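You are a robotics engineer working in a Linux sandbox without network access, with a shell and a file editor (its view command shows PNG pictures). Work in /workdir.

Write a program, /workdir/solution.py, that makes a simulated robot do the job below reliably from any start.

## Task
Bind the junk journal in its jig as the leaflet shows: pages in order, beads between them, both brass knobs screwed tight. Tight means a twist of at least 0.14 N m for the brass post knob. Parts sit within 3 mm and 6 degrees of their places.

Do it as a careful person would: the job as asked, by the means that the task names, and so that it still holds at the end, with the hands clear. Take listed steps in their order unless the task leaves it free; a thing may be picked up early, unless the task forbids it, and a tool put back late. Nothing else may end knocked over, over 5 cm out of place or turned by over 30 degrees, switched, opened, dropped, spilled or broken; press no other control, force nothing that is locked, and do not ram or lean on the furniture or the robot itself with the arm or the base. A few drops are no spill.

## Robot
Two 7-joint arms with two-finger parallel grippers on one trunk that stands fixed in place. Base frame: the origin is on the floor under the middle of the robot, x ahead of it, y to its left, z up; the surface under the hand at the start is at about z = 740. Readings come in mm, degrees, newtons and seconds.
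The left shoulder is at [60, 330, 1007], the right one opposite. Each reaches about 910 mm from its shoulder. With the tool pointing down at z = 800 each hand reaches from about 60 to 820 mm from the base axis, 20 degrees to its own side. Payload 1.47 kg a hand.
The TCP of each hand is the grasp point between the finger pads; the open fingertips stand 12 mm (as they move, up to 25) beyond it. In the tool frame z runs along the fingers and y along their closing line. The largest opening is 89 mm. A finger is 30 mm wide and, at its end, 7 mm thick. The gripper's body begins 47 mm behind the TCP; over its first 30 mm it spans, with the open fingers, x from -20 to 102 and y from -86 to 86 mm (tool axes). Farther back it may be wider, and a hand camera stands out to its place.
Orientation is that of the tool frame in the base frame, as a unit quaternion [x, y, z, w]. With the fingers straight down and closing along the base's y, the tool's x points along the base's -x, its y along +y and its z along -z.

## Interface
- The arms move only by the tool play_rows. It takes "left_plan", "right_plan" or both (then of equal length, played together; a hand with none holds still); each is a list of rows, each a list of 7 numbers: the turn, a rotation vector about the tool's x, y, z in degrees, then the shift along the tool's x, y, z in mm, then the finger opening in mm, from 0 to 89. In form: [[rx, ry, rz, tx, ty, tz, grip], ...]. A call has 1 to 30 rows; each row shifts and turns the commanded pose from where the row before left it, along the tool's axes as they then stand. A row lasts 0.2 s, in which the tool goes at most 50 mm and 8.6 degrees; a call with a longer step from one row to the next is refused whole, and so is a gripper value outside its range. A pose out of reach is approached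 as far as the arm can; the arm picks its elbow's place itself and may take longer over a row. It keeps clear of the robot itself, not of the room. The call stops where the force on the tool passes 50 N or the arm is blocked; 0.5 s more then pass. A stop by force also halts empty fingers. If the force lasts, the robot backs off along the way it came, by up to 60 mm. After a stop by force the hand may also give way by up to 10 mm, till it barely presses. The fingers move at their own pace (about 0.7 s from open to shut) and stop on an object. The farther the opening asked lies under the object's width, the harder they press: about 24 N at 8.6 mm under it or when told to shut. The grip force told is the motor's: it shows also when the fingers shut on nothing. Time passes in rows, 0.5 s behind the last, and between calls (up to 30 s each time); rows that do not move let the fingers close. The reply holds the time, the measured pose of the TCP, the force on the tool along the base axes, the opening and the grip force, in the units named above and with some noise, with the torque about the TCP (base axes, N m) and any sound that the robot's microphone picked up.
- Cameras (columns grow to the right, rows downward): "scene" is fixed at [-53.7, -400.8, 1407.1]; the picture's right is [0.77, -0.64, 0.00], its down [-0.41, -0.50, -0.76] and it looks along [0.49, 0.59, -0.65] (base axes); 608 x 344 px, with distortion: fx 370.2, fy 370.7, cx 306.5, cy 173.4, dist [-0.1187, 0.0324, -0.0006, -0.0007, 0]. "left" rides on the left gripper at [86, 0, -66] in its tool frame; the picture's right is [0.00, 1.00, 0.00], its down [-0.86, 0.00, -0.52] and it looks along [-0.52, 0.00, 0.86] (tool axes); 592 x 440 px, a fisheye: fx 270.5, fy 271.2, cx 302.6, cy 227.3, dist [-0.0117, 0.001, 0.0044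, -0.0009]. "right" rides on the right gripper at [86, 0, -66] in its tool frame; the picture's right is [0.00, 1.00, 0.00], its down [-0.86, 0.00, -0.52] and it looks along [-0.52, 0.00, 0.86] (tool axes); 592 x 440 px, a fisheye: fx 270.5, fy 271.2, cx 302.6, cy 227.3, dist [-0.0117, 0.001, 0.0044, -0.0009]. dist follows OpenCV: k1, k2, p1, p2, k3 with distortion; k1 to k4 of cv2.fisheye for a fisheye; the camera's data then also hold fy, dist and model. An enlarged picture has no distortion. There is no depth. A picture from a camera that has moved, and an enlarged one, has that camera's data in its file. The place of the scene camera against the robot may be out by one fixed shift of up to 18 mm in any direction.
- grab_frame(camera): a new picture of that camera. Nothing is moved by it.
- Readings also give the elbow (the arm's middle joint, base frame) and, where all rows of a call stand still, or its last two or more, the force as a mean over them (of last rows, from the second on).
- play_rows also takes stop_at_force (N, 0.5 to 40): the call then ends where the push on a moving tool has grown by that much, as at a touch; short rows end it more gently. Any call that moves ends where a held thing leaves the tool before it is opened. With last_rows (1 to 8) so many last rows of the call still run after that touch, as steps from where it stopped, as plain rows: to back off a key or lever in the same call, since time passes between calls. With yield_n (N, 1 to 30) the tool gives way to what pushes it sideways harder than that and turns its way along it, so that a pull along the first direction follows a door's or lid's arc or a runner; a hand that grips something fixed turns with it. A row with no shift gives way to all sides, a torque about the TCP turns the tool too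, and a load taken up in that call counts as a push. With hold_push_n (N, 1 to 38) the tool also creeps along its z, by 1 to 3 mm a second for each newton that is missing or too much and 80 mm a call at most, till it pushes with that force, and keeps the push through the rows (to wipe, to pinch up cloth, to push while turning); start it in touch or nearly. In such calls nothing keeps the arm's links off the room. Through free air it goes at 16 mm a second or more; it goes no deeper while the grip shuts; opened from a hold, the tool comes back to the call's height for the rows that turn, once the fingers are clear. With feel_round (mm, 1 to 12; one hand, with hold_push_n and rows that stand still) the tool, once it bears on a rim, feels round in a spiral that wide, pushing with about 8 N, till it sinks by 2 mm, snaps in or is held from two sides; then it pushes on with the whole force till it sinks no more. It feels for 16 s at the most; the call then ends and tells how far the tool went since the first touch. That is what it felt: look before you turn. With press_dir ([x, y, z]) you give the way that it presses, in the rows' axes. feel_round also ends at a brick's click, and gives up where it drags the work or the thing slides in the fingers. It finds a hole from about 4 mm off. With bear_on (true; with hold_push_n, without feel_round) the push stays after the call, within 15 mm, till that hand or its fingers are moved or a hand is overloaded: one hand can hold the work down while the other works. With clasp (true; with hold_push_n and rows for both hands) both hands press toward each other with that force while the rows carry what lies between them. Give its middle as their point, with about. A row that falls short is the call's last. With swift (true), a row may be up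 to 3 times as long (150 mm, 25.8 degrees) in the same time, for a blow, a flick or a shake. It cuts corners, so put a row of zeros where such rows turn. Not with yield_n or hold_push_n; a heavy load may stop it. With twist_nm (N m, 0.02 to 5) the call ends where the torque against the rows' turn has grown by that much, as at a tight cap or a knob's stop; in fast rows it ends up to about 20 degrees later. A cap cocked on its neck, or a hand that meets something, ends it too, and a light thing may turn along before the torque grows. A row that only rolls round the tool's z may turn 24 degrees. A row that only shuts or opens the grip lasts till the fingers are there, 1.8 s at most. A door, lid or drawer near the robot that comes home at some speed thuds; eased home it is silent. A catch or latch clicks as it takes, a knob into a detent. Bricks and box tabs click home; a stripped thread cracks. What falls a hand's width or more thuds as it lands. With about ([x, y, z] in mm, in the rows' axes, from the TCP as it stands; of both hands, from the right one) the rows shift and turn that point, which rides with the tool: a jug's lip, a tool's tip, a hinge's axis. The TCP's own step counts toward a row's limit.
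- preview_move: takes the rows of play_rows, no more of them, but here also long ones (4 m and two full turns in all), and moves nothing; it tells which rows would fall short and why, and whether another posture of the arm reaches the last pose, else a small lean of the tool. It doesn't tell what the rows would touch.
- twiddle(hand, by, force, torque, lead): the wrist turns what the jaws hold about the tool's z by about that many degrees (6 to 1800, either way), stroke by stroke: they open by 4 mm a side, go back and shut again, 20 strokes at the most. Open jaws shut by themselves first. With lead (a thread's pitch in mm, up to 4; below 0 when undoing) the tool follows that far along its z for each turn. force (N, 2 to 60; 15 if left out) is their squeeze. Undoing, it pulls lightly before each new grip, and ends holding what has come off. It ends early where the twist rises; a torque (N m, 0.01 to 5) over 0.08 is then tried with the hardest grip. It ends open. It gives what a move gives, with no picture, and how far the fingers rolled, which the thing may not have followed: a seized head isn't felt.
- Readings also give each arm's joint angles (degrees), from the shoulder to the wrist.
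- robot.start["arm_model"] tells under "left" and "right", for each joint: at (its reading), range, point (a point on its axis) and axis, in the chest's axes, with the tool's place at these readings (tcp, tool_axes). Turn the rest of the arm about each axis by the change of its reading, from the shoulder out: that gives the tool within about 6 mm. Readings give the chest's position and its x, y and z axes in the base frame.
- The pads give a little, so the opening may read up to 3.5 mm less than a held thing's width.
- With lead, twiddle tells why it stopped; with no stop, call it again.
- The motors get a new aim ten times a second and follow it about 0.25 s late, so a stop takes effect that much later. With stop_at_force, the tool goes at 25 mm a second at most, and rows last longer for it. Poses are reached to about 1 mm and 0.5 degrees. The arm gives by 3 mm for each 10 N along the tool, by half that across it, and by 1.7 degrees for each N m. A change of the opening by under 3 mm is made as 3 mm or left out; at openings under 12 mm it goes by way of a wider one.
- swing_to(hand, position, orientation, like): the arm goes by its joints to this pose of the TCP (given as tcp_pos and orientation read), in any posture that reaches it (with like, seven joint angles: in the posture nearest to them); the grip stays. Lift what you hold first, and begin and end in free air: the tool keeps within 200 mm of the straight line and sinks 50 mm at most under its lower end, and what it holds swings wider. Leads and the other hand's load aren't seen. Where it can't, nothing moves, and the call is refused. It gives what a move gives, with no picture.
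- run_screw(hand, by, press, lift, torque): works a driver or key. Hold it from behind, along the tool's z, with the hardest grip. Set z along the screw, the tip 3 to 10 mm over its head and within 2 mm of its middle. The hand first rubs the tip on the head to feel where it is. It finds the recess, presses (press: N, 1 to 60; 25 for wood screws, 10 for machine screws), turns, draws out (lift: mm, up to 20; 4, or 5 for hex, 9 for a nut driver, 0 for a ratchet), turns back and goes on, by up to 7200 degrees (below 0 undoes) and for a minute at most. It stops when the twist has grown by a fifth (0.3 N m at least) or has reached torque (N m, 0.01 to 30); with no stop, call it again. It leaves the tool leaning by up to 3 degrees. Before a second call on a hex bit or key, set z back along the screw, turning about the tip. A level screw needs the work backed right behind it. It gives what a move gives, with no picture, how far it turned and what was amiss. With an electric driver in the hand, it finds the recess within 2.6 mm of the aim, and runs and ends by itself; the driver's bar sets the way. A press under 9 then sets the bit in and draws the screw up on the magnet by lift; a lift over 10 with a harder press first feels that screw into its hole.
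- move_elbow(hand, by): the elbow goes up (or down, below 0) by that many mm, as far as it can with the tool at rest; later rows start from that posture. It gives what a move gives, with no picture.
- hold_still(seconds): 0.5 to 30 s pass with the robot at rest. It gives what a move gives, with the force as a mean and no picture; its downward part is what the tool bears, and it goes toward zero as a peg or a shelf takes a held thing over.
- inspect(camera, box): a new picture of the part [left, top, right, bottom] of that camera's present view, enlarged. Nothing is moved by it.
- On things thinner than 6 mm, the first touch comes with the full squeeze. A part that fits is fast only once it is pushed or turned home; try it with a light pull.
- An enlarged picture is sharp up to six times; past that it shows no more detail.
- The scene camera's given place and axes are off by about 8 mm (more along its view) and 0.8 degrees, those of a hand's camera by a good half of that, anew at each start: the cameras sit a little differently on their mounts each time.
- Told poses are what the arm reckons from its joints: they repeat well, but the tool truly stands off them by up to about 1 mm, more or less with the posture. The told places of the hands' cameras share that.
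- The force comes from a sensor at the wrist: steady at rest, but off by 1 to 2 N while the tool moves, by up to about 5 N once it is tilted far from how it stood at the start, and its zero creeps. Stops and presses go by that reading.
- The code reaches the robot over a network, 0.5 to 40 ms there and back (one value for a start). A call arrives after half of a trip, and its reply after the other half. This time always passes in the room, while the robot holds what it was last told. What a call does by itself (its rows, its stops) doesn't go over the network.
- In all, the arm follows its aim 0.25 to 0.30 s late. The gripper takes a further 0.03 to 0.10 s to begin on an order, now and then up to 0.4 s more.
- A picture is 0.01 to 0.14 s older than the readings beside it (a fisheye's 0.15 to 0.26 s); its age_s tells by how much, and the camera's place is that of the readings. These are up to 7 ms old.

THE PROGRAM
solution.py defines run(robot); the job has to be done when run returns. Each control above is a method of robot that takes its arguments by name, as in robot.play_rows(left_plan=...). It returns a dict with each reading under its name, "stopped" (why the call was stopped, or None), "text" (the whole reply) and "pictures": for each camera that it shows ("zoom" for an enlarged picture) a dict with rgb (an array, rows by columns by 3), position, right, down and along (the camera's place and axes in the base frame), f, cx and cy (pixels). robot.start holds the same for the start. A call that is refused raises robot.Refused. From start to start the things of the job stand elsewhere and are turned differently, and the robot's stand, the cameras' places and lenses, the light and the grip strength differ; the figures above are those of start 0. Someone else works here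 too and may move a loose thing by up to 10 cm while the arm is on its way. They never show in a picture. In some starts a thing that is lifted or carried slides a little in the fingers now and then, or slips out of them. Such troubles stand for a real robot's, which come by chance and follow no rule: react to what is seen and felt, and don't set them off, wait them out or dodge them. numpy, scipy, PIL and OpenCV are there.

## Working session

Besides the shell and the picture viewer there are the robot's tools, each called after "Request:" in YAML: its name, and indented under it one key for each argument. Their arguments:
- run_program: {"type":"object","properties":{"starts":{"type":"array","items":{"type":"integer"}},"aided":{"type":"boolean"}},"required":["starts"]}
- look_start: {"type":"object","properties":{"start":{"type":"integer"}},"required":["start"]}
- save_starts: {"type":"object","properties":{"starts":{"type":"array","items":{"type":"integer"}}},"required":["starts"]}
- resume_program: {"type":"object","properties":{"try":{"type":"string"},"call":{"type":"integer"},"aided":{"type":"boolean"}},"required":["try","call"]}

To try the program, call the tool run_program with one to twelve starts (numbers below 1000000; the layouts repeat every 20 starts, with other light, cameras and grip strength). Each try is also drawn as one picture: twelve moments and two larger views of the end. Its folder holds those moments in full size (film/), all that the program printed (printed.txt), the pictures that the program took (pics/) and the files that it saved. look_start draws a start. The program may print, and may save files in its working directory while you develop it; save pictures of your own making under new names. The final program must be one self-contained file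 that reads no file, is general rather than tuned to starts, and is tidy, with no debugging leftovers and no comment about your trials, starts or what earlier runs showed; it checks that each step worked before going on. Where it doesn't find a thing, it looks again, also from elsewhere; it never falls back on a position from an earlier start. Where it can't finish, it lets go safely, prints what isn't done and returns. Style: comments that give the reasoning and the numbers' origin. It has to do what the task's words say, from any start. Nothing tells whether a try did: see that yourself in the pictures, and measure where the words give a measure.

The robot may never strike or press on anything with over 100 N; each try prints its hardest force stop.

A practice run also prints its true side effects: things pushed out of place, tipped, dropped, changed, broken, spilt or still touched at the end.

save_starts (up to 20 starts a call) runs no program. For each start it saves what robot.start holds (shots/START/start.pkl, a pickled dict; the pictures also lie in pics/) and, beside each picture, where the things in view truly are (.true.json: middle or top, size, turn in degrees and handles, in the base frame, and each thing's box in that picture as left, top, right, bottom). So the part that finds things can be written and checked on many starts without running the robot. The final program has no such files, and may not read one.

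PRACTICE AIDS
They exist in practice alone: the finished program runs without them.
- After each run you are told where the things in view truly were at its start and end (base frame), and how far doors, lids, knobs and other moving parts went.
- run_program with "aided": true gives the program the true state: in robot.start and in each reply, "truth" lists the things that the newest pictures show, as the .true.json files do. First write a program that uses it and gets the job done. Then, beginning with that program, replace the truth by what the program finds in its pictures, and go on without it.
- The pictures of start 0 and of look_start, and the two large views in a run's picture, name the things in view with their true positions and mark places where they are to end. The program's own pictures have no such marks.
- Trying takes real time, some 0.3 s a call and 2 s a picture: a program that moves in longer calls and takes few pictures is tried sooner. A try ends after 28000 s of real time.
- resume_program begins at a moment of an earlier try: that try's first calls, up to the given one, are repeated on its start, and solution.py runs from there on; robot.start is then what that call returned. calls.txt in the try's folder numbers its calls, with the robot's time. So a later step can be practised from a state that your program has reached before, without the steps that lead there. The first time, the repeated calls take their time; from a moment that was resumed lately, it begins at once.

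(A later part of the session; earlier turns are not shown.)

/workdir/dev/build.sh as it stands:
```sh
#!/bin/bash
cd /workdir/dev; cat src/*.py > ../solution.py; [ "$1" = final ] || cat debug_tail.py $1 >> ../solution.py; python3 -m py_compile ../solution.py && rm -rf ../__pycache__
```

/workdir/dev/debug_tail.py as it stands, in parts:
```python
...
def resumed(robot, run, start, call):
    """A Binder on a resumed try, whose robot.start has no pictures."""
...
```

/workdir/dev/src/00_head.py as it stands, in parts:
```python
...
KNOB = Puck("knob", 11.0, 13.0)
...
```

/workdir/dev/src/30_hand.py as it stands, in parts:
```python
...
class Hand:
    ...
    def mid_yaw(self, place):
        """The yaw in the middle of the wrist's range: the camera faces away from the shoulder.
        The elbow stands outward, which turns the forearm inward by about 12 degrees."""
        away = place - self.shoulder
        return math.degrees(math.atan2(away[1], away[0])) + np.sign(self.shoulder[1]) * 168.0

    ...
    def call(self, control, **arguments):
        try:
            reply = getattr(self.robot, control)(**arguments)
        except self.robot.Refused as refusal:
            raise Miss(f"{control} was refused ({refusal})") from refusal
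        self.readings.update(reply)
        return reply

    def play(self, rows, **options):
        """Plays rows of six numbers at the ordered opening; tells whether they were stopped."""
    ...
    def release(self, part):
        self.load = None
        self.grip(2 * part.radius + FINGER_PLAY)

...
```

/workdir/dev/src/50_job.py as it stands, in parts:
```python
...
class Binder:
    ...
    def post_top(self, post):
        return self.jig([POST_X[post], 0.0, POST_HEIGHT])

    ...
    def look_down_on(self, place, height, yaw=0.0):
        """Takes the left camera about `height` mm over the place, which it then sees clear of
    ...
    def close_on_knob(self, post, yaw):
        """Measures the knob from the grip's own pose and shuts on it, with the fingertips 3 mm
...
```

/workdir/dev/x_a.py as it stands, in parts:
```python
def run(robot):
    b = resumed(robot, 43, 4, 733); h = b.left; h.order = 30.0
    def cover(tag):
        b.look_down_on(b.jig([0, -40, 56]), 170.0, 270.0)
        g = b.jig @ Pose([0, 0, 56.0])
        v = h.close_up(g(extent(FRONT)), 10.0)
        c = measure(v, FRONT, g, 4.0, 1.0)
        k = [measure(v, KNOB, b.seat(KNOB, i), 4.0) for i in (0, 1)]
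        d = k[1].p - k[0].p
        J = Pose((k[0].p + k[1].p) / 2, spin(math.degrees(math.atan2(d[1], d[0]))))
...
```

```bash
cd /workdir/dev; cat src/50_job.py
```

```text
# --------------------------------------------------------------------------------------
# The job. The left hand, whose side the jig and the pages are on, does the binding. The right
# hand only brings parts nearer that lie beyond the left one's reach.
# --------------------------------------------------------------------------------------

TRIES = 6
LOOK_HEIGHT = 250.0         # a page is then 110 pixels wide and a bead 20
LOOK_HALF = np.array([190.0, 250.0])        # what a picture from there shows well
# Fingers and load pass over the posts with the TCP at this height.
TRAVEL_Z = BACK_Z + POST_HEIGHT + POST_GAP + finger_reach(20.0) + 4.0
# At this yaw the camera is right over a held leaf's holes.
LEAF_YAW = 270.0
# At about this yaw the fingers' linkage passes beside the other post on a bead's way down.
BEAD_YAW = 20.0
STROKE = 280.0              # degrees of the wrist's 350 that one stroke on a knob uses
SNUG_NM, TIGHT_NM = 0.08, 0.2       # a free knob takes under 0.04; the task asks for 0.14


class Binder:
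    def __init__(self, robot):
        readings = dict(robot.start)
        self.left, self.right = Hand(robot, readings, "left"), Hand(robot, readings, "right")
        self.jig = None                             # the pose of the back cover
        self.top_leaf, self.level = BACK, 0.0       # the uppermost leaf, its height over that
        self.last_seen = {}                         # where to look first for each kind of part
        self.border = self.right.pose.p[1]          # the left hand stays left of this y

    # ---- the jig's geometry ----

    @property
    def bare(self):
        """How much of a post's length is sure to show above the beads."""
        return float(np.clip(POST_HEIGHT - self.level - BEAD.height - 3.0, 7.0, 25.0))

    def post_top(self, post):
        return self.jig([POST_X[post], 0.0, POST_HEIGHT])

    def seat(self, part, post):
        """The pose that a part is to end in: a leaf lies on the beads, anything else on a leaf."""
        if isinstance(part, Leaf):
            return self.jig @ Pose([0.0, 0.0, self.level + BEAD.height + part.height])
        return self.jig @ Pose([POST_X[post], 0.0, self.level + part.height])

    # ---- getting about ----

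    @staticmethod
    def travel(hand, target, step=40.0):
        """Up, across above the posts, and down to the target."""
        way = [at_height(hand.aim, TRAVEL_Z)] if hand.pose.p[2] < TRAVEL_Z - 3.0 else []
        if target.p[2] < TRAVEL_Z - 3.0:
            way.append(at_height(target, TRAVEL_Z))
        hand.raise_elbow()
        hand.go(*way, target, step=step)
        hand.raise_elbow()

    def look_down_on(self, place, height, yaw=0.0):
        """Takes the left camera about `height` mm over the place, which it then sees clear of
        the fingers. The camera sits 86 mm beside the TCP and 66 mm above it."""
        z = max(place[2] + height - 66.0, TRAVEL_Z)
        yaw = self.left.easy_yaw(place, yaw)
        ahead = spin(yaw) @ [86.0 - 0.3 * height, 0.0, 0.0]
        x, y, _ = place + ahead
        target = self.left.within_reach(np.array([x, max(y, self.border), z]))
        self.travel(self.left, upright(target, self.left.easy_yaw(target, yaw)))

    def beyond(self, places, margin=0.0):
        """Which places the left hand cannot take anything from."""
        far = np.linalg.norm((places - self.left.shoulder)[..., :2], axis=-1) > REACH - margin
        return far | (places[..., 1] < self.border + margin)

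    def park(self, hand):
        """Out of the other hand's way, high up and near the robot. The right hand goes no
        farther aside than it must, as the room there is not known."""
        y = self.border - 180.0 if hand is self.right else hand.shoulder[1]
        place = np.array([hand.shoulder[0] + 250.0, y, hand.shoulder[2] + 90.0])
        yaw = hand.mid_yaw(place) + np.clip(hand.winding(hand.aim.p, hand.aim.yaw), -140.0, 140.0)
        self.travel(hand, upright(place, yaw))

    # ---- finding ----

    def survey(self):
        """Notes what the first pictures show, as hints for where to look."""
        view = self.left.first_view
        found = find_leaves(view, (*LEAVES, BACK), view.tool.p, np.array([260.0, 600.0]), TRAY_Z + 4)
        for leaf, (score, pose) in found.items():
            if score > 0.5:
                self.last_seen[leaf] = pose(middle_of(leaf))
        view = self.right.first_view
        for puck, count in ((KNOB, 2), (BEAD, 10)):
            found = find_pucks(view, puck, view.tool.p, (240.0, 420.0), TRAY_Z + puck.height)
            places = [place for score, place in found[:count] if score > 0.15]
            if places:
                self.last_seen[puck] = np.median(places, axis=0)
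            if places and puck is BEAD:
                self.border = min(place[1] for place in places) - 20.0
        trace_log('survey', self.border, {k.name: v.astype(int).tolist() for k, v in self.last_seen.items()})

    def views(self, part):
        """Wide pictures, each with the spot that it is aimed at: first where the part was last
        seen, then outward over all the table that the hand can get above."""
        first = np.append(self.last_seen.get(part, self.left.first_view.tool.p)[:2], TRAY_Z)
        grid = [np.array([x, self.border + y, TRAY_Z])
                for x in (310.0, 490.0) for y in (0.0, 240.0, 480.0, 720.0)]
        for spot in [first, *sorted(grid, key=lambda spot: np.linalg.norm(spot - first))]:
            self.look_down_on(spot, LOOK_HEIGHT)
            yield self.left.wide(), spot

    def guesses(self, view, spot, part):
        """Where the view suggests that a loose part lies, the most urgent place first."""
        if isinstance(part, Leaf):
            score, pose = find_leaves(view, [part], spot, LOOK_HALF, TRAY_Z + part.height)[part]
            trace_log('  guess', part.name, score, pose.p, pose.yaw)
            return [pose] if score > 0.6 else []
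        # One that fell on the stack has to come off before the next leaf goes on.
        top, eye, found = BACK_Z + self.level + part.height, view.camera.p, []
        low, high = self.top_leaf.corners
        for z in (top, TRAY_Z + part.height):
            for score, place in find_pucks(view, part, spot, LOOK_HALF, z):
                sighted = eye + (place - eye) * (top - eye[2]) / (z - eye[2])
                x, y, _ = self.jig.inverse()(sighted)
                on_stack = low[0] < x < high[0] and low[1] < y < high[1]
                on_post = math.hypot(abs(x) - POST_X[1], y) < 11.0
                if on_stack == (z == top) and not on_post:
                    found.append(((score < 0.2, not on_stack, np.linalg.norm(place - spot)), place))
        trace_log('  guess', part.name, [(*k[:2], *p.astype(int).tolist()) for k, p in sorted(found, key=lambda f: f[0])[:4]])
        return [Pose(place) for _, place in sorted(found, key=lambda f: f[0])[:4]]

    def find(self, part):
        """The pose of a loose part, borne out by a close-up, with a wide view of its place."""
        for view, spot in self.views(part):
            for guess in self.guesses(view, spot, part):
                close = self.left.close_up(guess(extent(part)), 14.0)
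                pose = measure(close, part, guess, 10.0, 3.0 if isinstance(part, Leaf) else 0.0)
                if pose:
                    self.last_seen[part] = pose(middle_of(part))
                    return pose, view
        raise Miss(f"no loose {part.name} is to be seen")

    def find_jig(self):
        """Finds the jig by the leaf that lies uppermost in it."""
        leaf, z = self.top_leaf, BACK_Z + self.level
        for view, spot in self.views(BACK):
            score, guess = find_leaves(view, [leaf], spot, LOOK_HALF, z)[leaf]
            if score < 0.6:
                continue
            self.look_down_on(guess([0.0, -30.0, 0.0]), 190.0, BEAD_YAW)
            tops = at_height(guess, BACK_Z)([[x, 0.0, POST_HEIGHT] for x in POST_X])
            close = self.left.close_up([*guess(extent(leaf)), *tops], 12.0)
            pose = measure_jig(close, guess) if leaf is BACK else measure(close, leaf, guess, 9.0)
            if pose:
                self.jig = at_height(pose, BACK_Z)
                self.last_seen[BACK] = self.jig(middle_of(BACK))
                return
        raise Miss("the jig is not to be seen")

    def calibrate(self):
        """Finds how the left camera truly sits on its hand. Its given place is some 4 mm off,
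        and the holes are only 0.7 mm wider in radius than the posts. Views of one page from all
        round give the camera's pose but for its height, which a touch on the button gives."""
        hand = self.left
        page = min(LEAVES[:-1], key=lambda leaf: abs(
            hand.stretch(self.last_seen.get(leaf, hand.shoulder)) - 450.0))
        pose, _ = self.find(page)
        sightings = []
        for yaw, height, aside in ((90, 180, 0), (90, 180, 110), (90, 260, 0), (90, 180, -110),
                                   (150, 180, 0), (210, 200, 60), (270, 180, -100),
                                   (270, 180, 100)):
            self.look_down_on(pose(middle_of(page)) + spin(yaw) @ [0, aside, 0], height, yaw)
            view = hand.close_up(pose(extent(page)), 14.0)
            seen = measure(view, page, pose, 14.0, 2.0)
            if seen:
                pose = Pose(seen.p, spin(seen.yaw))
                sightings.append((view.tool, view.camera.inverse() @ seen))
        if len(sightings) < 6:
            raise Miss(f"the {page.name} did not show from all sides")
        mount, misfit = solve_mount(hand.mount, sightings, pose.p[2])
        trace_log('calib', page.name, misfit)
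        if np.sort(misfit)[-2] > 0.6:
            raise Miss(f"the views of the {page.name} do not agree")
        pose = sightings[-1][0] @ mount @ sightings[-1][1]
        hand.order = 14.0                           # both fingertips then meet the button
        lift = page.button_height + finger_reach(hand.order)
        button = upright([*pose([0.0, BUTTON_Y, 0.0])[:2], TRAY_Z + page.height + lift], LEAF_YAW)
        self.travel(hand, raised(button, 8.0))
        touched = hand.feel(raised(button, -8.0), 1.0, 2.0)
        page_z = hand.pose.p[2] - lift
        hand.go(raised(button, 20.0))
        mount, _ = solve_mount(mount, sightings, page_z)
        trace_log('mount', page_z, touched, mount.p, hand.mount.step_to(mount))
        # Had the page gone, the touch would have come a button's height and more too low.
        if not touched or abs(page_z - pose.p[2]) > 8.0 or page_z < TRAY_Z - 5.0:
            raise Miss(f"the {page.name}'s button was not felt where it was seen")
        hand.mount = mount

    # ---- picking up and setting down ----

    def choose_grasp(self, hand, view, part, pose):
        """The grasp that the wrist allows, with the gripper's body off the posts and, round a
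        bead or knob, with free ground for the fingers."""
        is_leaf = isinstance(part, Leaf)
        taken, points = clutter(view, pose.p, (40.0, 40.0), pose.p[2])

        def cost(yaw):
            tool = pose @ grasp(part, yaw)
            strain = abs(wrap(hand.easy_yaw(tool.p, tool.yaw) - tool.yaw))
            x, y, z = tool.inverse()([self.post_top(0), self.post_top(1)]).T
            posts = ((x > -35.0) & (x < 125.0) & (abs(y) < 100.0) & (z < -35.0)).sum()
            if is_leaf:
                return strain + posts + 0.001 * abs(yaw - LEAF_YAW)
            x, y, _ = np.moveaxis(tool.inverse()(points), -1, 0)
            under = (abs(x) < FINGER_WIDTH / 2 + 2.0) & (abs(abs(y) - part.radius - 11.0) < 7.0)
            return strain + posts + taken[under].mean() + 0.0005 * abs(wrap(yaw - BEAD_YAW))

        # Over the jig the wrist has room for a leaf that is held from 45 degrees less to 15 more.
        yaws = LEAF_YAW + np.arange(-45.0, 16.0, 5.0) if is_leaf else np.arange(0.0, 360.0, 10.0)
        yaw = min(yaws, key=cost)
        trace_log('  grasp', yaw, cost(yaw))
        return grasp(part, yaw)

    def pick(self, hand, view, part, pose):
        """Takes the part, after a last look from just above it: it may have been moved."""
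        hold, is_leaf = self.choose_grasp(hand, view, part, pose), isinstance(part, Leaf)
        over = 22.0 + (part.button_height if is_leaf else part.height)
        # The right hand goes by what the left camera measured, and gets more room for that.
        hand.order = 2 * part.radius + FINGER_PLAY + (5.0 if hand is self.right else 0.0)
        self.travel(hand, raised(pose @ hold, over))
        close = hand.close_up(pose(extent(part)), 14.0)
        seen = measure(close, part, pose, 10.0, 3.0 if is_leaf else 0.0)
        if not seen:
            raise Miss(f"the {part.name} is no longer where it was")
        if hand is self.left:
            pose = seen
        target = pose @ hold
        hand.go(raised(target, over - 5.0))
        blocked = hand.feel(raised(target, 5.0), 3.0, 4.0)
        # The fingertips feel their way down to a leaf, so that they hold its button deeply.
        blocked = blocked or (hand.feel(raised(target, -3.0 if is_leaf else 0.0), 1.0, 2.0)
                              and hand.pose.p[2] > target.p[2] + 3.5)
        if blocked:
            raise Miss(f"the fingers met something beside the {part.name}")
        hand.grip(2 * part.radius - SQUEEZE)
        trace_log('grip', part.name, pose.p, hand.pose.p - target.p, hand.opening, hand.readings[hand.side + '_grasp_force'])
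        if not hand.holds(part):
            raise Miss(f"the {part.name} is not in the fingers")
        hand.load = Load(part, hand.pose.inverse() @ pose, pose)

    def set_down(self, hand, pose):
        """Lowers the load at the pose till it rests, and lets go."""
        part, target = hand.load.part, pose @ hand.load.held.inverse()
        self.travel(hand, raised(target, 14.0), step=30.0)
        if not hand.feel(raised(target, -14.0), 1.0, 3.0):
            raise Miss(f"the {part.name} found nothing to rest on")
        hand.release(part)
        self.last_seen[part] = pose(middle_of(part))
        hand.go(at_height(hand.aim, TRAVEL_Z))

    def free_spot(self, view, part, pose):
        """The nearest pose for the part on clear ground, well within the left hand's reach."""
        middle = pose(middle_of(part))
        taken, points = clutter(view, middle, (240.0, 240.0), TRAY_Z)
        own = abs(pose.inverse()(points) - middle_of(part))[..., :2]
        size = np.ptp(extent(part), axis=0)[:2]
        taken &= ~(own < size / 2 + 10.0).all(-1)
        room = size + (24.0 if isinstance(part, Leaf) else 50.0)
        count = cv2.boxFilter(taken.astype(np.float32), -1, tuple(int(n) for n in room / 2),
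                              normalize=False)
        handles = points + grasp(part, 0.0).p - middle_of(part)
        cost = (10.0 * count + np.linalg.norm(points - middle, axis=-1)
                + 1e6 * self.beyond(handles, 25.0))
        spot = points.reshape(-1, 3)[cost.argmin()]
        trace_log('  spot', spot, count.ravel()[cost.argmin()])
        return Pose(spot + [0.0, 0.0, part.height] - middle_of(part))

    def fetch(self, part):
        """Gets a loose part into the left hand."""
        pose, view = self.find(part)
        if self.beyond((pose @ grasp(part, 0.0)).p):
            spot = self.free_spot(view, part, pose)
            self.park(self.left)
            self.pick(self.right, view, part, pose)
            self.set_down(self.right, spot)
            self.park(self.right)
            pose, view = self.find(part)
        self.pick(self.left, view, part, pose)

    # ---- threading ----

    def sight_posts(self):
        """Measures both posts from where the hand will be with a leaf, which will hide them.
        What is left of the camera's and the arm's errors then drops out."""
        for lost in (False, True):
            if lost:
                self.find_jig()
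            over = self.jig @ Pose([0.0, 0.0, POST_HEIGHT + POST_GAP + FRONT.height])
            self.travel(self.left, over @ grasp(FRONT, LEAF_YAW))
            view = self.left.close_up([self.post_top(0), self.post_top(1)], 14.0)
            jig = measure_posts(view, self.jig, self.bare, 4.0)
            if jig:
                self.jig = jig
                return
        raise Miss("the posts do not show")

    def line_up(self, post):
        """Brings the load over its post and measures how it sits in the fingers by now. Returns
        the tool's pose as a function of the gap between the load and the post's top."""
        hand, load = self.left, self.left.load
        part, is_leaf = load.part, isinstance(load.part, Leaf)
        axes, aside, tops = self.jig.R, np.zeros(3), [self.post_top(0), self.post_top(1)]
        if not is_leaf:
            tops = [tops[post]]
            yaw = hand.easy_yaw(tops[0], BEAD_YAW) if part is BEAD else self.wound_yaw(post)
            # Held 18 mm past the post, it leaves the post in the camera's sight.
            axes, aside = spin(yaw - load.held.inverse().yaw), spin(yaw) @ [18.0, 0.0, 0.0]

        def tool(gap, shift=np.zeros(3)):
            place = np.mean(tops, axis=0) + shift + [0.0, 0.0, gap + part.height]
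            return Pose(place, axes) @ load.held.inverse()

        self.travel(hand, tool(POST_GAP, aside), step=30.0)
        guess = hand.pose @ load.held
        feet = np.array(tops) - [0.0, 0.0, self.bare]
        view = hand.close_up([*guess(extent(part)), *tops, *feet], 5.0)
        seen = measure(view, part, guess, 4.0, 2.0)
        if not seen:
            raise Miss(f"the {part.name} no longer sits square in the fingers")
        load.held = hand.pose.inverse() @ seen
        if not is_leaf:
            top = measure_post(view, tops[0], min(self.bare, 15.0))
            if top is None:
                raise Miss("the post is not where it was")
            self.jig, tops = Pose(self.jig.p + top - tops[0], self.jig.R), [top]
        return tool

    def slide_down(self, tool, rest):
        """Lowers the load along the post till it rests, at the gap `rest`. Where it catches on
        the way, a small circle in the air just above lines it up, or nudges the loose jig."""
        hand, name = self.left, self.left.load.part.name
        hand.go(tool(POST_GAP - 3.0))
        hand.go(tool(5.0))
        free = hand.push
        # Slowly over the post's end and the ledge 11 mm under it, where its thread stops.
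        stages = [(-14.0, 1.0), (rest + 4.0, 4.0)] if rest < -24.0 else [(rest + 2.2, 1.0)]
        for gap, step in stages:
            for radius in (0.8, 0.8, 1.3, 1.8, None):
                caught = hand.feel(tool(gap), step, 2.0 + step / 2) or hand.push > free + 1.5
                trace_log('lower', gap, caught, tool(0.0).step_to(hand.pose)[:3], hand.readings['left_force'])
                if not caught:
                    break
                if radius is None:
                    raise Miss(f"the {name} caught on the post")
                hand.stir(at_height(tool(0.0), hand.pose.p[2] - 1.5), radius)
        touched = hand.feel(tool(rest - 4.0), 1.0, 3.0)
        trace_log('seated', touched, tool(rest).step_to(hand.pose)[:3], hand.readings['left_force'])
        if not touched or abs(hand.pose.p[2] - tool(rest).p[2]) > 2.5:
            raise Miss(f"the {name} did not come to rest where it should")

    def thread(self, post):
        """Puts the left hand's load on its post or posts, and keeps hold of it."""
        part = self.left.load.part
        under = self.seat(part, post).p[2] - part.height - BACK_Z - POST_HEIGHT
        for last in (False, False, True):
            try:
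                return self.slide_down(self.line_up(post), -KNOB_SINK if part is KNOB else under)
            except Miss as miss:
                trace_log('AGAIN', miss)
                if last or not self.left.holds(part):
                    raise

    def sight_seated(self, part, post):
        """The part's pose if it is seen on its post; a knob may still be up on its thread."""
        seat = self.seat(part, post)
        slack = POST_HEIGHT - self.level - KNOB_SINK if part is KNOB else 0.0
        guess, yaw = raised(seat, slack / 2), self.left.pose.yaw
        for more in (0.0, 90.0, -90.0):
            self.look_down_on(seat(middle_of(part)), 170.0, yaw + more)
            view = self.left.close_up(guess(extent(part)), 10.0)
            seen = measure(view, part, guess, 4.0, 2.0 if isinstance(part, Leaf) else 0.0)
            if seen and (abs(seen.p - guess.p) < [2.5, 2.5, 2.5 + slack / 2]).all():
                return seen
        return None

    def add(self, part, post, again):
        """One bead or leaf, from the tray onto the stack."""
        # What slips out on its way down the posts may well have fallen into its place.
        if again and self.sight_seated(part, post):
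            return
        if again or isinstance(part, Leaf):
            self.sight_posts()
        self.fetch(part)
        self.thread(post)
        self.left.release(part)
        if not self.sight_seated(part, post):
            raise Miss(f"the {part.name} is not seen in its place")

    # ---- the knobs ----

    def wound_yaw(self, post):
        """The yaw at which a stroke begins."""
        return self.left.mid_yaw(self.post_top(post)) + STROKE / 2

    def close_on_knob(self, post, yaw):
        """Measures the knob from the grip's own pose and shuts on it, with the fingertips 3 mm
        over the cover. Returns how far the knob still is from the cover."""
        hand, seat = self.left, self.seat(KNOB, post)
        z = BACK_Z + self.level + 3.0 + finger_reach(2 * KNOB.radius)
        hand.order = 2 * KNOB.radius + FINGER_PLAY
        around = upright([*seat.p[:2], z], yaw)
        if np.linalg.norm(hand.pose.p - around.p) > 6.0:
            self.travel(hand, raised(around, 22.0))
            if hand.feel(around, 2.0, 3.0):
                raise Miss("the fingers met something beside the knob")
        hand.go(around)
        hand.raise_elbow()
        guess = raised(seat, 2.5)
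        seen = measure(hand.close_up(guess(extent(KNOB)), 10.0), KNOB, guess, 4.0)
        if not seen:
            raise Miss("the knob does not show between the fingers")
        self.jig = Pose(self.jig.p + (seen.p - seat.p) * [1, 1, 0], self.jig.R)
        hand.go(upright([*seen.p[:2], z], yaw))
        hand.grip(2 * KNOB.radius - SQUEEZE)
        if not hand.holds(KNOB):
            raise Miss("the knob is not in the fingers")
        return seen.p[2] - seat.p[2]

    def fit_knob(self, post, again):
        """Puts a knob on its post and runs it down till it is snug: about six turns."""
        hand = self.left
        if not (again and self.sight_seated(KNOB, post)):
            if again:
                self.find_jig()
            self.fetch(KNOB)
            self.thread(post)
            hand.load = None                        # once it has been turned, it cannot be lifted
            hand.screw(STROKE, 16.0, twist_nm=SNUG_NM)
            hand.release(KNOB)
        for _ in range(14):
            gap = self.close_on_knob(post, self.wound_yaw(post))
            snug = hand.screw(STROKE, 16.0, twist_nm=SNUG_NM)
            trace_log('stroke', gap, snug, wrap(hand.pose.yaw - self.wound_yaw(post)), hand.readings['left_force'], hand.readings['left_wrist_torque'], hand.readings['left_joint angles'][6])
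            hand.release(KNOB)
            if snug and gap < 1.6:                  # a stroke's 0.6 mm, and 1 mm of doubt
                return
        raise Miss("the knob does not run down its thread")

    def twist(self, post):
        """Turns a snug knob till it resists with the full twist, and checks that it does."""
        hand = self.left
        self.close_on_knob(post, hand.mid_yaw(self.post_top(post)))
        # The pads slip on the knob at about 0.011 N m for each newton of grip.
        wanted = float(np.clip(0.0098 * hand.readings["left_grasp_force"], 0.16, TIGHT_NM))
        # Shutting may leave a torque, and the stop counts from there.
        already = np.clip(-hand.readings["left_wrist_torque"][2], -0.03, 0.03)
        y0 = hand.pose.yaw
        hand.play([[0.0, 0.0, 3.0, 0.0, 0.0, 0.0]] * 20, twist_nm=wanted - already)
        resisted = "torque" in (hand.readings["stopped"] or "")
        trace_log('twist', wanted, already, resisted, wrap(y0 - hand.pose.yaw), hand.readings['left_force'], hand.readings['left_wrist_torque'])
        hand.release(KNOB)
        if not resisted:
            raise Miss("the knob did not come up to its twist")

    def nip_up(self, post):
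        """Turns the knob 12 degrees further while the fingertips press the cover down. It turns
        easily then, and ends tighter than the pads' friction alone could make it."""
        hand = self.left
        hand.play([[0.0] * 6] * 15, hold_push_n=4.0)
        trace_log('pressed', hand.pose.p - self.seat(KNOB, post).p, hand.readings['left_force'])
        hand.grip(2 * KNOB.radius - SQUEEZE)
        hand.play([[0.0, 0.0, 3.0, 0.0, 0.0, 0.0]] * 4, hold_push_n=4.0)
        hand.release(KNOB)

    def tighten(self, again):
        if again:
            self.find_jig()
        for post in (0, 1):
            self.twist(post)
            if not again:
                self.nip_up(post)
        # Tightening one knob may ease the other, so each is tried once more.
        for post in (0, 1):
            self.twist(post)

    # ---- the whole ----

    def recover(self):
        """After a miss: what is still held goes back where it lay, and the hands go clear."""
        for hand in (self.right, self.left):
            if hand.load and hand.holds(hand.load.part):
                self.set_down(hand, hand.load.origin)
            elif hand.load:
                self.last_seen[hand.load.part] = (hand.pose @ hand.load.held)(
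                    middle_of(hand.load.part))
                hand.load = None
            elif hand.order < hand.opening - 2.0 or hand.opening < 20.0:
                hand.grip(min(hand.opening + FINGER_PLAY + 2.0, 89.0))
            if hand is self.right:
                self.park(hand)
            else:
                self.travel(hand, at_height(hand.aim, max(hand.aim.p[2], TRAVEL_Z)))

    def attempt(self, what, step):
        """Runs step(again) till it goes through."""
        for count in range(TRIES):
            try:
                if count:
                    self.recover()
                step(count > 0)
                trace_log('DONE', what, self.left.readings['t'], self.left.joints, self)
                return
            except Miss as miss:
                print(f"{what}: {miss}")
                trace_log('MISS', what, miss)
        raise GiveUp(what)

    def bind(self):
        self.survey()
        self.attempt("parking the right hand", lambda again: self.park(self.right))
        self.attempt("calibrating the camera", lambda again: self.calibrate())
        self.attempt("finding the jig", lambda again: self.find_jig())
        for leaf in LEAVES:
            for post in (0, 1):
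                self.attempt(f"bead {post + 1} under the {leaf.name}", partial(self.add, BEAD, post))
            self.attempt(f"the {leaf.name}", partial(self.add, leaf, None))
            self.top_leaf, self.level = leaf, self.level + BEAD.height + leaf.height
        # Both knobs are snug before either is tightened, so that neither drags the cover round.
        for post in (0, 1):
            self.attempt(f"knob {post + 1}", partial(self.fit_knob, post))
        self.attempt("tightening the knobs", self.tighten)

    def withdraw(self):
        try:
            self.recover()
            self.park(self.left)
        except Miss as miss:
            print(f"withdrawing: {miss}")


def run(robot):
    binder = Binder(robot)
    try:
        binder.bind()
        print("The journal is bound and both knobs are tight.")
    except GiveUp as step:
        print(f"Not done: {step}, and all that comes after it.")
    binder.withdraw()
```

```bash
cd /workdir/dev; sed -i 's/43, 4, 733/43, 4, 735/' x_a.py; ./build.sh x_a.py; ls ../runs/043_start4/s*.pkl; grep -n "DONE knob" ../runs/043_start4/log.txt; sed -n 730,740p ../runs/043_start4/calls.txt | cut -c1-200
```

```text
../runs/043_start4/s002.pkl
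../runs/043_start4/s033.pkl
../runs/043_start4/s039.pkl
../runs/043_start4/s062.pkl
../runs/043_start4/s085.pkl
../runs/043_start4/s116.pkl
../runs/043_start4/s141.pkl
../runs/043_start4/s164.pkl
../runs/043_start4/s197.pkl
../runs/043_start4/s221.pkl
../runs/043_start4/s244.pkl
../runs/043_start4/s274.pkl
../runs/043_start4/s299.pkl
../runs/043_start4/s322.pkl
../runs/043_start4/s352.pkl
../runs/043_start4/s427.pkl
../runs/043_start4/s470.pkl
../runs/043_start4/s519.pkl
../runs/043_start4/s630.pkl
../runs/043_start4/s735.pkl
../runs/043_start4/s779.pkl
284:#630 DONE knob 1 1107.30 [35.5, 12.7, -10.7, 123.6, 3.9, 44.3, -74.8] 
314:#735 DONE knob 2 1334.90 [17.4, 21.2, 5.2, 111.1, -2.7, 47.6, -70.0] 
730 1326.7 s hold_still
731 1326.8 s inspect
732 1328.0 s play_rows
733 1329.1 s play_rows
734 1333.8 s play_rows
735 1334.9 s play_rows
736 1337.7 s play_rows
737 1340.5 s play_rows
738 1341.6 s play_rows
739 1343.1 s hold_still
740 1343.1 s inspect
```

Request:
resume_program:
  try: "043_start4"
  call: 735
  aided: true

```text
start 4: the program crashed; ended at 1414 s after 44 calls; force stops 0; side effects: none; picture: runs/044_start4/film.png
truly, at the start (base frame, mm): spacer bead middle [370.0, -90.0, 750.0], turned -90.0 degrees; spacer bead middle [370.0, -142.0, 750.0], turned -90.0 degrees; cream journal page middle [532.0, 304.0, 751.0], turned -88.0 degrees; spacer bead middle [370.0, -194.0, 750.0], turned -90.0 degrees; spacer bead middle [388.0, -238.0, 750.0], turned -65.0 degrees; pink journal page middle [400.0, 450.0, 751.0], turned -88.0 degrees; spacer bead middle [370.0, -298.0, 750.0], turned -90.0 degrees; spacer bead middle [422.0, -90.0, 750.0], turned -90.0 degrees; blue journal page middle [528.0, 454.0, 751.0], turned -88.0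 degrees; spacer bead middle [422.0, -142.0, 750.0], turned -90.0 degrees; spacer bead middle [422.0, -194.0, 750.0], turned -90.0 degrees; brown journal page middle [404.0, 300.0, 751.0], turned -88.0 degrees; spacer bead middle [422.0, -246.0, 750.0], turned -90.0 degrees; spacer bead middle [422.0, -298.0, 750.0], turned -90.0 degrees; front cover middle [535.0, -145.0, 753.0], turned -90.0 degrees; brass post knob middle [505.0, -270.0, 752.0], turned 90.0 degrees
truly, at the end (base frame, mm): cream journal page middle [527.0, 75.0, 772.0], turned -91.0 degrees; pink journal page middle [527.0, 74.0, 784.0], turned -92.0 degrees; blue journal page middle [528.0, 75.0, 795.0], turned -92.0 degrees; brown journal page middle [527.0, 74.0, 806.0], turned -92.0 degrees; front cover middle [527.0, 74.0, 818.0], turned -92.0 degrees; brass post knob middle [498.0, 127.0, 821.0], turned -29.0 degrees; brass post knob middle [558.0, 126.0, 821.0], turned -22.0 degrees; back cover middle [527.0, 75.0, 788.0], turned -91.0 degrees; binding jig middle [527.0, 75.0, 749.0], turned -91.0 degrees; journal leaflet middle [758.0, 76.0, 873.0], turned -83.0 degrees; journal page board middle [470.0, 377.0, 744.0], turned -88.0 degrees; journal bead board middle [475.0, -205.0, 744.0], turned -90.0 degrees
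snug middle off [ -0.24  -0.64 -18.89] origin [  0.46  -0.65 -18.93] yaw -0.76 jig yaw -0.71 [-19.0]
twisted middle off [ -0.29  -0.63 -18.85] origin [  0.4   -0.63 -18.92] yaw -0.76 jig yaw -0.92 [-28.0]
Traceback (most recent call last):
  File "solution.py", line 1512, in run
    for post in (0, 1): b.twist(post)
                        ~~~~~~~^^^^^^
  File "solution.py", line 1362, in twist
    raise Miss("the knob did not come up to its twist")
<run_path>.Miss: the knob did not come up to its twist
```

```bash
cd /workdir/runs/044_start4; cat log.txt | grep -v measure | cut -c1-200; tail -12 poses.txt | cut -c1-220; grep -n "twist\|pressed" ../043_start*/log.txt | cut -c1-170
```

```text
#3   tint [0.49 0.64 0.37 0.57 0.2 ]
#11 twist 0.20 -0.00 True 15.33 [-0.2, -0.6, 0.1] [0.01, 0.0, -0.14]
#20 twist 0.20 -0.01 True 16.22 [-0.2, 0.0, 0.1] [-0.02, 0.0, -0.04]
#24   tint [0.5  0.64 0.39 0.56 0.21]
#32 twist 0.20 -0.00 True 18.56 [-0.1, -0.1, 0.3] [-0.04, 0.01, -0.08]
#41 twist 0.20 -0.03 False 59.84 [0.3, 0.3, 0.1] [-0.02, 0.05, 0.18]
31 play_rows left 1392.3 [498.  127.3 842. ] 143.4 21.6 [26.0, 12.3, -1.1, 123.8, 0.2, 44.1, -11.8] [0.1, 0.2, 0.4] [-0.02, 0.01, 0.0]
32 play_rows left 1394.8 [497.8 127.1 842. ] 124.8 21.6 [23.8, 12.3, 1.1, 123.8, -0.4, 44.0, -30.0] [-0.1, -0.1, 0.3] [-0.04, 0.01, -0.08]
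33 play_rows left 1396.0 [497.8 127.2 842. ] 124.9 30.4 [23.8, 12.3, 1.1, 123.8, -0.4, 44.0, -29.9] [-0.2, 0.2, 0.2] [-0.01, -0.02, 0.02]
34 play_rows left 1397.8 [557.7 127.3 864.5] 146.1 30.4 [23.9, 19.1, -1.9, 109.9, 0.7, 50.7, -12.2] [-0.1, 0.2, 0.5] [-0.02, -0.01, 0.01]
35 play_rows left 1400.7 [557.7 127.  842.3] 146.1 30.4 [23.8, 21.2, -1.7, 111.0, 0.8, 47.7, -12.2] [0.1, 0.2, 0.3] [-0.01, 0.02, 0.02]
36 play_rows left 1401.9 [557.9 127.  842.4] 145.6 30.4 [23.7, 21.5, -1.7, 110.4, 0.7, 48.5, -12.7] [0.1, 0.2, 0.2] [-0.01, 0.02, 0.02]
37 hold_still left 1403.4 [557.8 127.  842.4] 145.6 30.4 [23.7, 21.5, -1.7, 110.4, 0.7, 48.5, -12.7] [0.0, 0.1, 0.0] [0.0, 0.01, 0.02]
38 inspect left None [557.8 127.  842.4] 145.6 30.4 [23.7, 21.5, -1.7, 110.4, 0.7, 48.5, -12.7] [0.0, 0.1, 0.0] [0.0, 0.01, 0.02]
39 play_rows left 1404.6 [557.3 126.3 842.6] 145.6 30.4 [23.8, 21.5, -1.6, 110.4, 0.7, 48.5, -12.5] [-0.2, 0.1, 0.1] [0.0, -0.02, 0.02]
40 play_rows left 1405.8 [557.8 126.2 842.8] 145.7 21.6 [23.8, 21.5, -1.6, 110.3, 0.7, 48.5, -12.5] [1.2, -0.3, 0.2] [0.0, 0.0, 0.06]
41 play_rows left 1412.4 [557.7 126.8 842.7] 85.9 21.6 [14.9, 21.6, 8.0, 110.6, -4.3, 48.2, -68.9] [0.3, 0.3, 0.1] [-0.02, 0.05, 0.18]
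42 play_rows left 1413.5 [557.7 126.8 842.7] 85.9 30.4 [14.9, 21.6, 8.0, 110.6, -4.3, 48.2, -68.9] [0.0, 0.1, 0.0] [0.0, 0.01, 0.02]
../043_start1/log.txt:294:#672 twist 0.20 -0.00 True 19.78 [0.2, 1.0, 0.7] [-0.13, 0.03, -0.06]
../043_start1/log.txt:295:#674 pressed [ 0.61 -0.56 12.2 ] [-2.0, 1.1, 5.0]
../043_start1/log.txt:297:#685 twist 0.20 -0.01 True 45.07 [-0.3, 1.2, 0.5] [-0.17, 0.0, -0.13]
../043_start1/log.txt:298:#687 pressed [-0.07  0.04 12.  ] [-1.2, 1.1, 3.0]
../043_start1/log.txt:300:#698 twist 0.20 0.01 True 22.61 [-0.4, 1.3, 0.5] [-0.21, -0.02, -0.13]
../043_start1/log.txt:302:#707 twist 0.20 -0.00 True 16.63 [-0.2, 1.2, 0.5] [-0.17, -0.01, -0.1]
../043_start2/log.txt:285:#639 twist 0.20 -0.00 True 16.07 [0.1, -0.4, 0.7] [-0.02, 0.05, -0.09]
../043_start2/log.txt:286:#641 pressed [ 0.07  0.29 12.1 ] [-0.6, 0.4, 3.8]
../043_start2/log.txt:289:#655 twist 0.20 -0.00 True 45.40 [0.4, 0.3, 0.2] [-0.04, 0.07, -0.08]
../043_start2/log.txt:290:#657 pressed [ 0.34 -0.15 12.2 ] [-0.5, 0.4, 3.3]
../043_start2/log.txt:292:#671 twist 0.20 -0.01 True 17.89 [0.1, -0.5, 0.5] [-0.02, 0.04, -0.09]
../043_start2/log.txt:294:#683 twist 0.20 -0.01 True 7.60 [0.4, 0.0, 0.6] [0.03, 0.08, -0.1]
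../043_start4/log.txt:316:#743 twist 0.20 -0.02 True 19.88 [-0.3, -0.2, 0.0] [-0.02, 0.0, -0.05]
../043_start4/log.txt:317:#745 pressed [ 0.56  0.   11.8 ] [-1.5, 1.0, 4.1]
../043_start4/log.txt:320:#756 twist 0.20 -0.02 True 19.15 [-0.2, 0.6, 0.0] [-0.06, 0.0, -0.05]
../043_start4/log.txt:321:#758 pressed [ 0.82 -0.23 11.6 ] [-0.5, 0.5, 4.1]
../043_start4/log.txt:323:#769 twist 0.20 -0.01 True 31.93 [-0.4, -0.6, 0.0] [0.0, -0.03, 0.04]
../043_start4/log.txt:325:#778 twist 0.20 -0.03 True 28.18 [0.1, 0.4, 0.2] [-0.01, 0.02, -0.09]
../043_start5/log.txt:291:#661 twist 0.20 0.03 True 40.75 [-0.5, -0.4, 0.2] [0.07, -0.06, -0.11]
../043_start5/log.txt:292:#663 pressed [ 0.62 -1.15 12.4 ] [-0.7, -1.6, 2.3]
../043_start5/log.txt:294:#674 twist 0.20 0.01 True 21.83 [-0.7, -0.1, 0.2] [0.05, -0.09, -0.12]
../043_start5/log.txt:295:#676 pressed [-0.12 -0.16 12.4 ] [-0.6, 0.7, 3.0]
../043_start5/log.txt:297:#687 twist 0.20 0.01 True 14.27 [-0.6, -0.7, 0.4] [0.0, -0.05, -0.08]
../043_start5/log.txt:299:#696 twist 0.20 0.01 True 2.17 [-0.3, -0.4, 0.2] [0.06, -0.04, -0.06]
../043_start7/log.txt:281:#642 twist 0.20 -0.00 True 17.95 [-0.1, -0.1, 0.6] [0.04, -0.02, -0.08]
../043_start7/log.txt:282:#644 pressed [ 0.91 -0.14 11.9 ] [0.2, -0.9, 4.1]
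../043_start7/log.txt:284:#655 twist 0.20 0.02 True 20.56 [-0.1, 0.0, 0.4] [0.03, 0.02, -0.1]
../043_start7/log.txt:285:#657 pressed [ 0.48  0.18 12.1 ] [-1.0, -0.2, 4.1]
../043_start7/log.txt:287:#669 twist 0.20 0.01 True 27.60 [0.4, 0.0, 0.7] [0.06, 0.06, -0.07]
../043_start7/log.txt:289:#678 twist 0.20 0.02 True 20.56 [0.4, 0.0, 0.7] [0.01, 0.03, -0.1]
```

```bash
cd /workdir/runs; for d in 04[13]_start*; do echo $d $(grep "grip knob" $d/log.txt | awk '{print $NF}'); done; for d in 0[0-3]*; do [ -f $d/log.txt ] && echo $d $(grep "grip " $d/log.txt | awk '{print $NF}' | head -2); done; grep -n "DONE knob 2" 04[13]*/log.txt | cut -c1-80
```

```text
041_start0
041_start4
043_start1 27.60 27.80
043_start2 21.40 25.50
043_start3
043_start4 27.30 23.20 27.50 27.30
043_start5 27.60 23.10 27.60 23.10
043_start7 27.40 27.80 27.90
043_start1/log.txt:292:#664 DONE knob 2 1207.90 [2.5, 15.1, 4.2, 119.8, -1.7, 45
043_start2/log.txt:283:#628 DONE knob 2 1131.70 [98.1, -45.8, -86.9, 136.7, -54.
043_start4/log.txt:314:#735 DONE knob 2 1334.90 [17.4, 21.2, 5.2, 111.1, -2.7, 4
043_start5/log.txt:289:#653 DONE knob 2 1196.80 [7.2, 14.2, 18.2, 122.1, -6.5, 4
043_start7/log.txt:279:#634 DONE knob 2 1139.00 [-10.2, 23.9, 17.5, 108.2, -9.4,grep: 041_start0/log.txt: No such file or directory
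grep: 041_start4/log.txt: No such file or directory
```

```bash
cd /workdir/runs; for d in 043_start*; do echo $d $(grep "grip bead" $d/log.txt | awk '{print $NF}'); done; ls 041_start0; cat > ../dev/x_a.py <<'E'

def run(robot):
    b = resumed(robot, 43, 4, 735); h = b.left; h.order = 30.0
    def knobs(tag):
        b.look_down_on(b.jig([0, -10, 56]), 170.0, 270.0)
        T = robot.grab_frame(camera='left')['truth']; T = T if isinstance(T, list) else T['things']
        print(tag, [(t['name'][:5], t['yaw']) for t in sorted(T, key=lambda t: t['centre'][0]) if 'knob' in t['name'] or 'front' in t['name']])
    knobs('start')
    for rnd in range(2):
      for post in (0, 1):
        b.close_on_knob(post, h.mid_yaw(b.post_top(post)))
        out = [h.readings['left_wrist_torque'][2]]
        for i in range(10):
            h.play([[0, 0, 2.0, 0, 0, 0]] * 2); out.append(h.readings['left_wrist_torque'][2])
        for i in range(3):
            h.call('hold_still', seconds=1.0); out.append(h.readings['left_wrist_torque'][2])
        g = h.readings['left_grasp_force']
        h.release(KNOB); out.append(h.readings['left_wrist_torque'][2])
        print(post, g, out)
        knobs('after')
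E
cd ../dev; ./build.sh x_a.py
```

```text
043_start1 20.40 19.70 20.50 19.90 20.90 19.50 20.90 19.50 21.90 20.00
043_start2 18.90 19.60 19.60 20.20 22.60 18.30 19.80 20.10 21.50 19.60
043_start3 14.90 16.50 15.40 14.90 15.90 18.40 18.10 16.40 15.20 16.60
043_start4 20.70 19.60 20.50 19.50 21.20 21.90 21.20 18.60 22.80 23.60 21.50 20.00 19.20
043_start5 20.90 22.20 21.00 22.00 21.60 19.80 21.60 22.60 20.90 19.10
043_start7 20.40 19.20 21.70 19.80 21.50 19.60 21.30 19.00 21.30 19.40
calls.txt
film
film.png
pics
printed.txt
reckon.txt
solution.py
v005.pkl
v007.pkl
v011.pkl
v014.pkl
v017.pkl
v020.pkl
v023.pkl
v026.pkl
v029.pkl
v032.pkl
v038.pkl
v041.pkl
v043.pkl
v045.pkl
v048.pkl
v055.pkl
v066.pkl
v068.pkl
v070.pkl
v073.pkl
v080.pkl
v089.pkl
v093.pkl
v095.pkl
v097.pkl
v100.pkl
v107.pkl
v118.pkl
v121.pkl
v123.pkl
v126.pkl
v133.pkl
v142.pkl
v144.pkl
v146.pkl
v149.pkl
v156.pkl
v165.pkl
v169.pkl
v171.pkl
v173.pkl
v176.pkl
v183.pkl
v192.pkl
v195.pkl
v197.pkl
v200.pkl
v207.pkl
v216.pkl
v218.pkl
v220.pkl
v223.pkl
v230.pkl
v241.pkl
v245.pkl
v247.pkl
v249.pkl
v252.pkl
v259.pkl
v268.pkl
v271.pkl
v273.pkl
v276.pkl
v283.pkl
v292.pkl
v294.pkl
v296.pkl
v299.pkl
v306.pkl
v317.pkl
v321.pkl
v323.pkl
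v325.pkl
v328.pkl
v335.pkl
v343.pkl
v346.pkl
v348.pkl
v351.pkl
v358.pkl
v370.pkl
v372.pkl
v374.pkl
v377.pkl
v384.pkl
v392.pkl
v396.pkl
v399.pkl
v401.pkl
v405.pkl
v412.pkl
v420.pkl
v423.pkl
v425.pkl
v428.pkl
v436.pkl
v448.pkl
v456.pkl
v464.pkl
v472.pkl
v480.pkl
v488.pkl
v496.pkl
v502.pkl
v504.pkl
v507.pkl
v515.pkl
v525.pkl
v533.pkl
v541.pkl
v549.pkl
v557.pkl
v565.pkl
v573.pkl
v582.pkl
v595.pkl
v608.pkl
v617.pkl
```

Request:
resume_program:
  try: "043_start4"
  call: 735
  aided: true

```text
start 4: the program crashed; ended at 1448 s after 73 calls; force stops 0; side effects: jj nut1 is still touched; picture: runs/045_start4/film.png
truly, at the start (base frame, mm): spacer bead middle [370.0, -90.0, 750.0], turned -90.0 degrees; spacer bead middle [370.0, -142.0, 750.0], turned -90.0 degrees; cream journal page middle [532.0, 304.0, 751.0], turned -88.0 degrees; spacer bead middle [370.0, -194.0, 750.0], turned -90.0 degrees; spacer bead middle [388.0, -238.0, 750.0], turned -65.0 degrees; pink journal page middle [400.0, 450.0, 751.0], turned -88.0 degrees; spacer bead middle [370.0, -298.0, 750.0], turned -90.0 degrees; spacer bead middle [422.0, -90.0, 750.0], turned -90.0 degrees; blue journal page middle [528.0, 454.0, 751.0], turned -88.0 degrees; spacer bead middle [422.0, -142.0, 750.0], turned -90.0 degrees; spacer bead middle [422.0, -194.0, 750.0], turned -90.0 degrees; brown journal page middle [404.0, 300.0, 751.0], turned -88.0 degrees; spacer bead middle [422.0, -246.0, 750.0], turned -90.0 degrees; spacer bead middle [422.0, -298.0, 750.0], turned -90.0 degrees; front cover middle [535.0, -145.0, 753.0], turned -90.0 degrees; brass post knob middle [505.0, -270.0, 752.0], turned 90.0 degrees
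truly, at the end (base frame, mm): cream journal page middle [523.0, 74.0, 772.0], turned -96.0 degrees; pink journal page middle [524.0, 73.0, 784.0], turned -96.0 degrees; blue journal page middle [524.0, 74.0, 795.0], turned -96.0 degrees; brown journal page middle [524.0, 73.0, 806.0], turned -96.0 degrees; front cover middle [523.0, 73.0, 818.0], turned -97.0 degrees; brass post knob middle [499.0, 128.0, 821.0], turned -40.0 degrees; brass post knob middle [559.0, 122.0, 821.0], turned -32.0 degrees; back cover middle [523.0, 73.0, 788.0], turned -96.0 degrees; binding jig middle [523.0, 73.0, 749.0], turned -96.0 degrees; journal leaflet middle [758.0, 76.0, 873.0], turned -83.0 degrees; journal page board middle [470.0, 377.0, 744.0], turned -88.0 degrees; journal bead board middle [475.0, -205.0, 744.0], turned -90.0 degrees
start [('brass', -19.0), ('front', -92.0), ('brass', -4.0)]
0 27.8 [0.01, 0.13, 0.14, 0.17, 0.19, 0.25, 0.23, 0.27, 0.25, 0.23, 0.2, 0.13, 0.12, 0.09, 0.02]
after [('brass', -37.0), ('front', -94.0), ('brass', -6.0)]
1 27.9 [0.02, 0.12, 0.14, 0.18, 0.19, 0.24, 0.26, 0.22, 0.22, 0.21, 0.19, 0.16, 0.09, 0.08, 0.02]
after [('brass', -38.0), ('front', -96.0), ('brass', -30.0)]
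0 26.9 [0.02, 0.12, 0.12, 0.13, 0.1, 0.12, 0.16, 0.19, 0.26, 0.22, 0.22, 0.15, 0.1, 0.08, 0.02]
after [('brass', -40.0), ('front', -97.0), ('brass', -32.0)]
Traceback (most recent call last):
  File "solution.py", line 1503, in run
    b.close_on_knob(post, h.mid_yaw(b.post_top(post)))
    ~~~~~~~~~~~~~~~^^^^^^^^^^^^^^^^^^^^^^^^^^^^^^^^^^^
  File "solution.py", line 1314, in close_on_knob
    raise Miss("the fingers met something beside the knob")
<run_path>.Miss: the fingers met something beside the knob
```

```bash
cd /workdir/dev; cat vz.py; cat rep.sh; ls ../shots/0 ../shots/0/pics; python3 -c "
import cv2, numpy as np, glob
ims=[cv2.imread(glob.glob('/workdir/shots/%d/pics/*scene.png'%i)[0]) for i in range(20)]
ims=[cv2.resize(i[60:330,60:560],(400,216),interpolation=cv2.INTER_AREA) for i in ims]
cv2.imwrite('/workdir/view/sc.png',np.vstack([np.hstack(ims[r*4:r*4+4]) for r in range(5)]))"
```

```text
import pickle, cv2, numpy as np, glob, sys
np.set_printoptions(suppress=True,linewidth=200,precision=2)
import types
S=types.ModuleType('S'); sys.modules['S']=S
exec(compile(''.join(open(f).read() for f in sorted(glob.glob('/workdir/dev/src/*.py'))),'S','exec'),S.__dict__)
from S import *
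A0=np.array([[0,1,0],[-.8562,0,-.5166],[-.5166,0,.8562]]).T
M0=Pose([86,0,-66.4],Rotation.from_matrix(A0).as_matrix())
def wr(name,im): cv2.imwrite('/workdir/view/'+name+'.png',np.ascontiguousarray(im[...,::-1]).astype(np.uint8) if im.ndim==3 else im)
def oldview(path,mount,opening=89):
    r=pickle.load(open(path,'rb')); return View(list(r['pictures'].values())[0],Pose(*r['pose']),opening,mount)
def draw(view,items,k=1,crop=None):
    im=cv2.resize(view.rgb,None,fx=k,fy=k,interpolation=cv2.INTER_CUBIC).clip(0,255).astype(np.uint8)
    for outline,pose in items:
        P,uv,n,g=visible_edges(view,outline,pose)
        for p,gi in zip(uv,g):
            q=np.round((p+.5)*k-.5).astype(int); im[max(q[1],0):q[1]+1+(k>1),max(q[0],0):q[0]+1+(k>1)]=[(255,0,0),(255,0,255),(0,255,0),(0,255,255)][gi%4]
    return im
S.trace_log=lambda *a: None
def rundir(run,start=None):
    return glob.glob('/workdir/runs/%03d_start%s'%(int(run),'*' if start is None else start))[0]
def loadview(d,k):
    d=pickle.load(open('%s/v%03d.pkl'%(d,k),'rb')); pic=dict(d['lens'])
    pic['rgb']=d['rgb'] if d['rgb'].ndim==3 else cv2.imdecode(d['rgb'],1)
    return View(pic,Pose(*d['tool']),d['opening'],Pose(*d['mount']))
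def runviews(d):
    return {k:loadview(d,k) for k in sorted(int(v.split('/v')[-1][:-4]) for v in glob.glob(d+'/v[0-9]*.pkl'))}
def sheet(ims,cols):
    h=max(i.shape[0] for i in ims); w=max(i.shape[1] for i in ims)
    ims=[np.pad(i.astype(np.uint8),((0,h-i.shape[0]),(0,w-i.shape[1]),(0,0))) for i in ims]
    while len(ims)%cols: ims.append(ims[0]*0)
    return np.vstack([np.hstack(ims[i:i+cols]) for i in range(0,len(ims),cols)])
#!/bin/bash
# short report of a run's tries
for d in $(ls -d /workdir/runs/$(printf %03d $1)_* | sort -t t -k3 -n); do echo "== $(basename $d): $(grep -c DONE $d/log.txt) done, catches $(grep -c 'lower.*True' $d/log.txt); $(tail -1 $d/printed.txt)"; grep -E "MISS|AGAIN|STOP|SOUND|SHORT" $d/log.txt | cut -c1-190 | head -${2:-8}; done
../shots/0:
pics
start.pkl

../shots/0/pics:
000_left.json
000_left.png
000_left.true.json
000_right.json
000_right.png
000_right.true.json
000_scene.json
000_scene.png
000_scene.true.json
```

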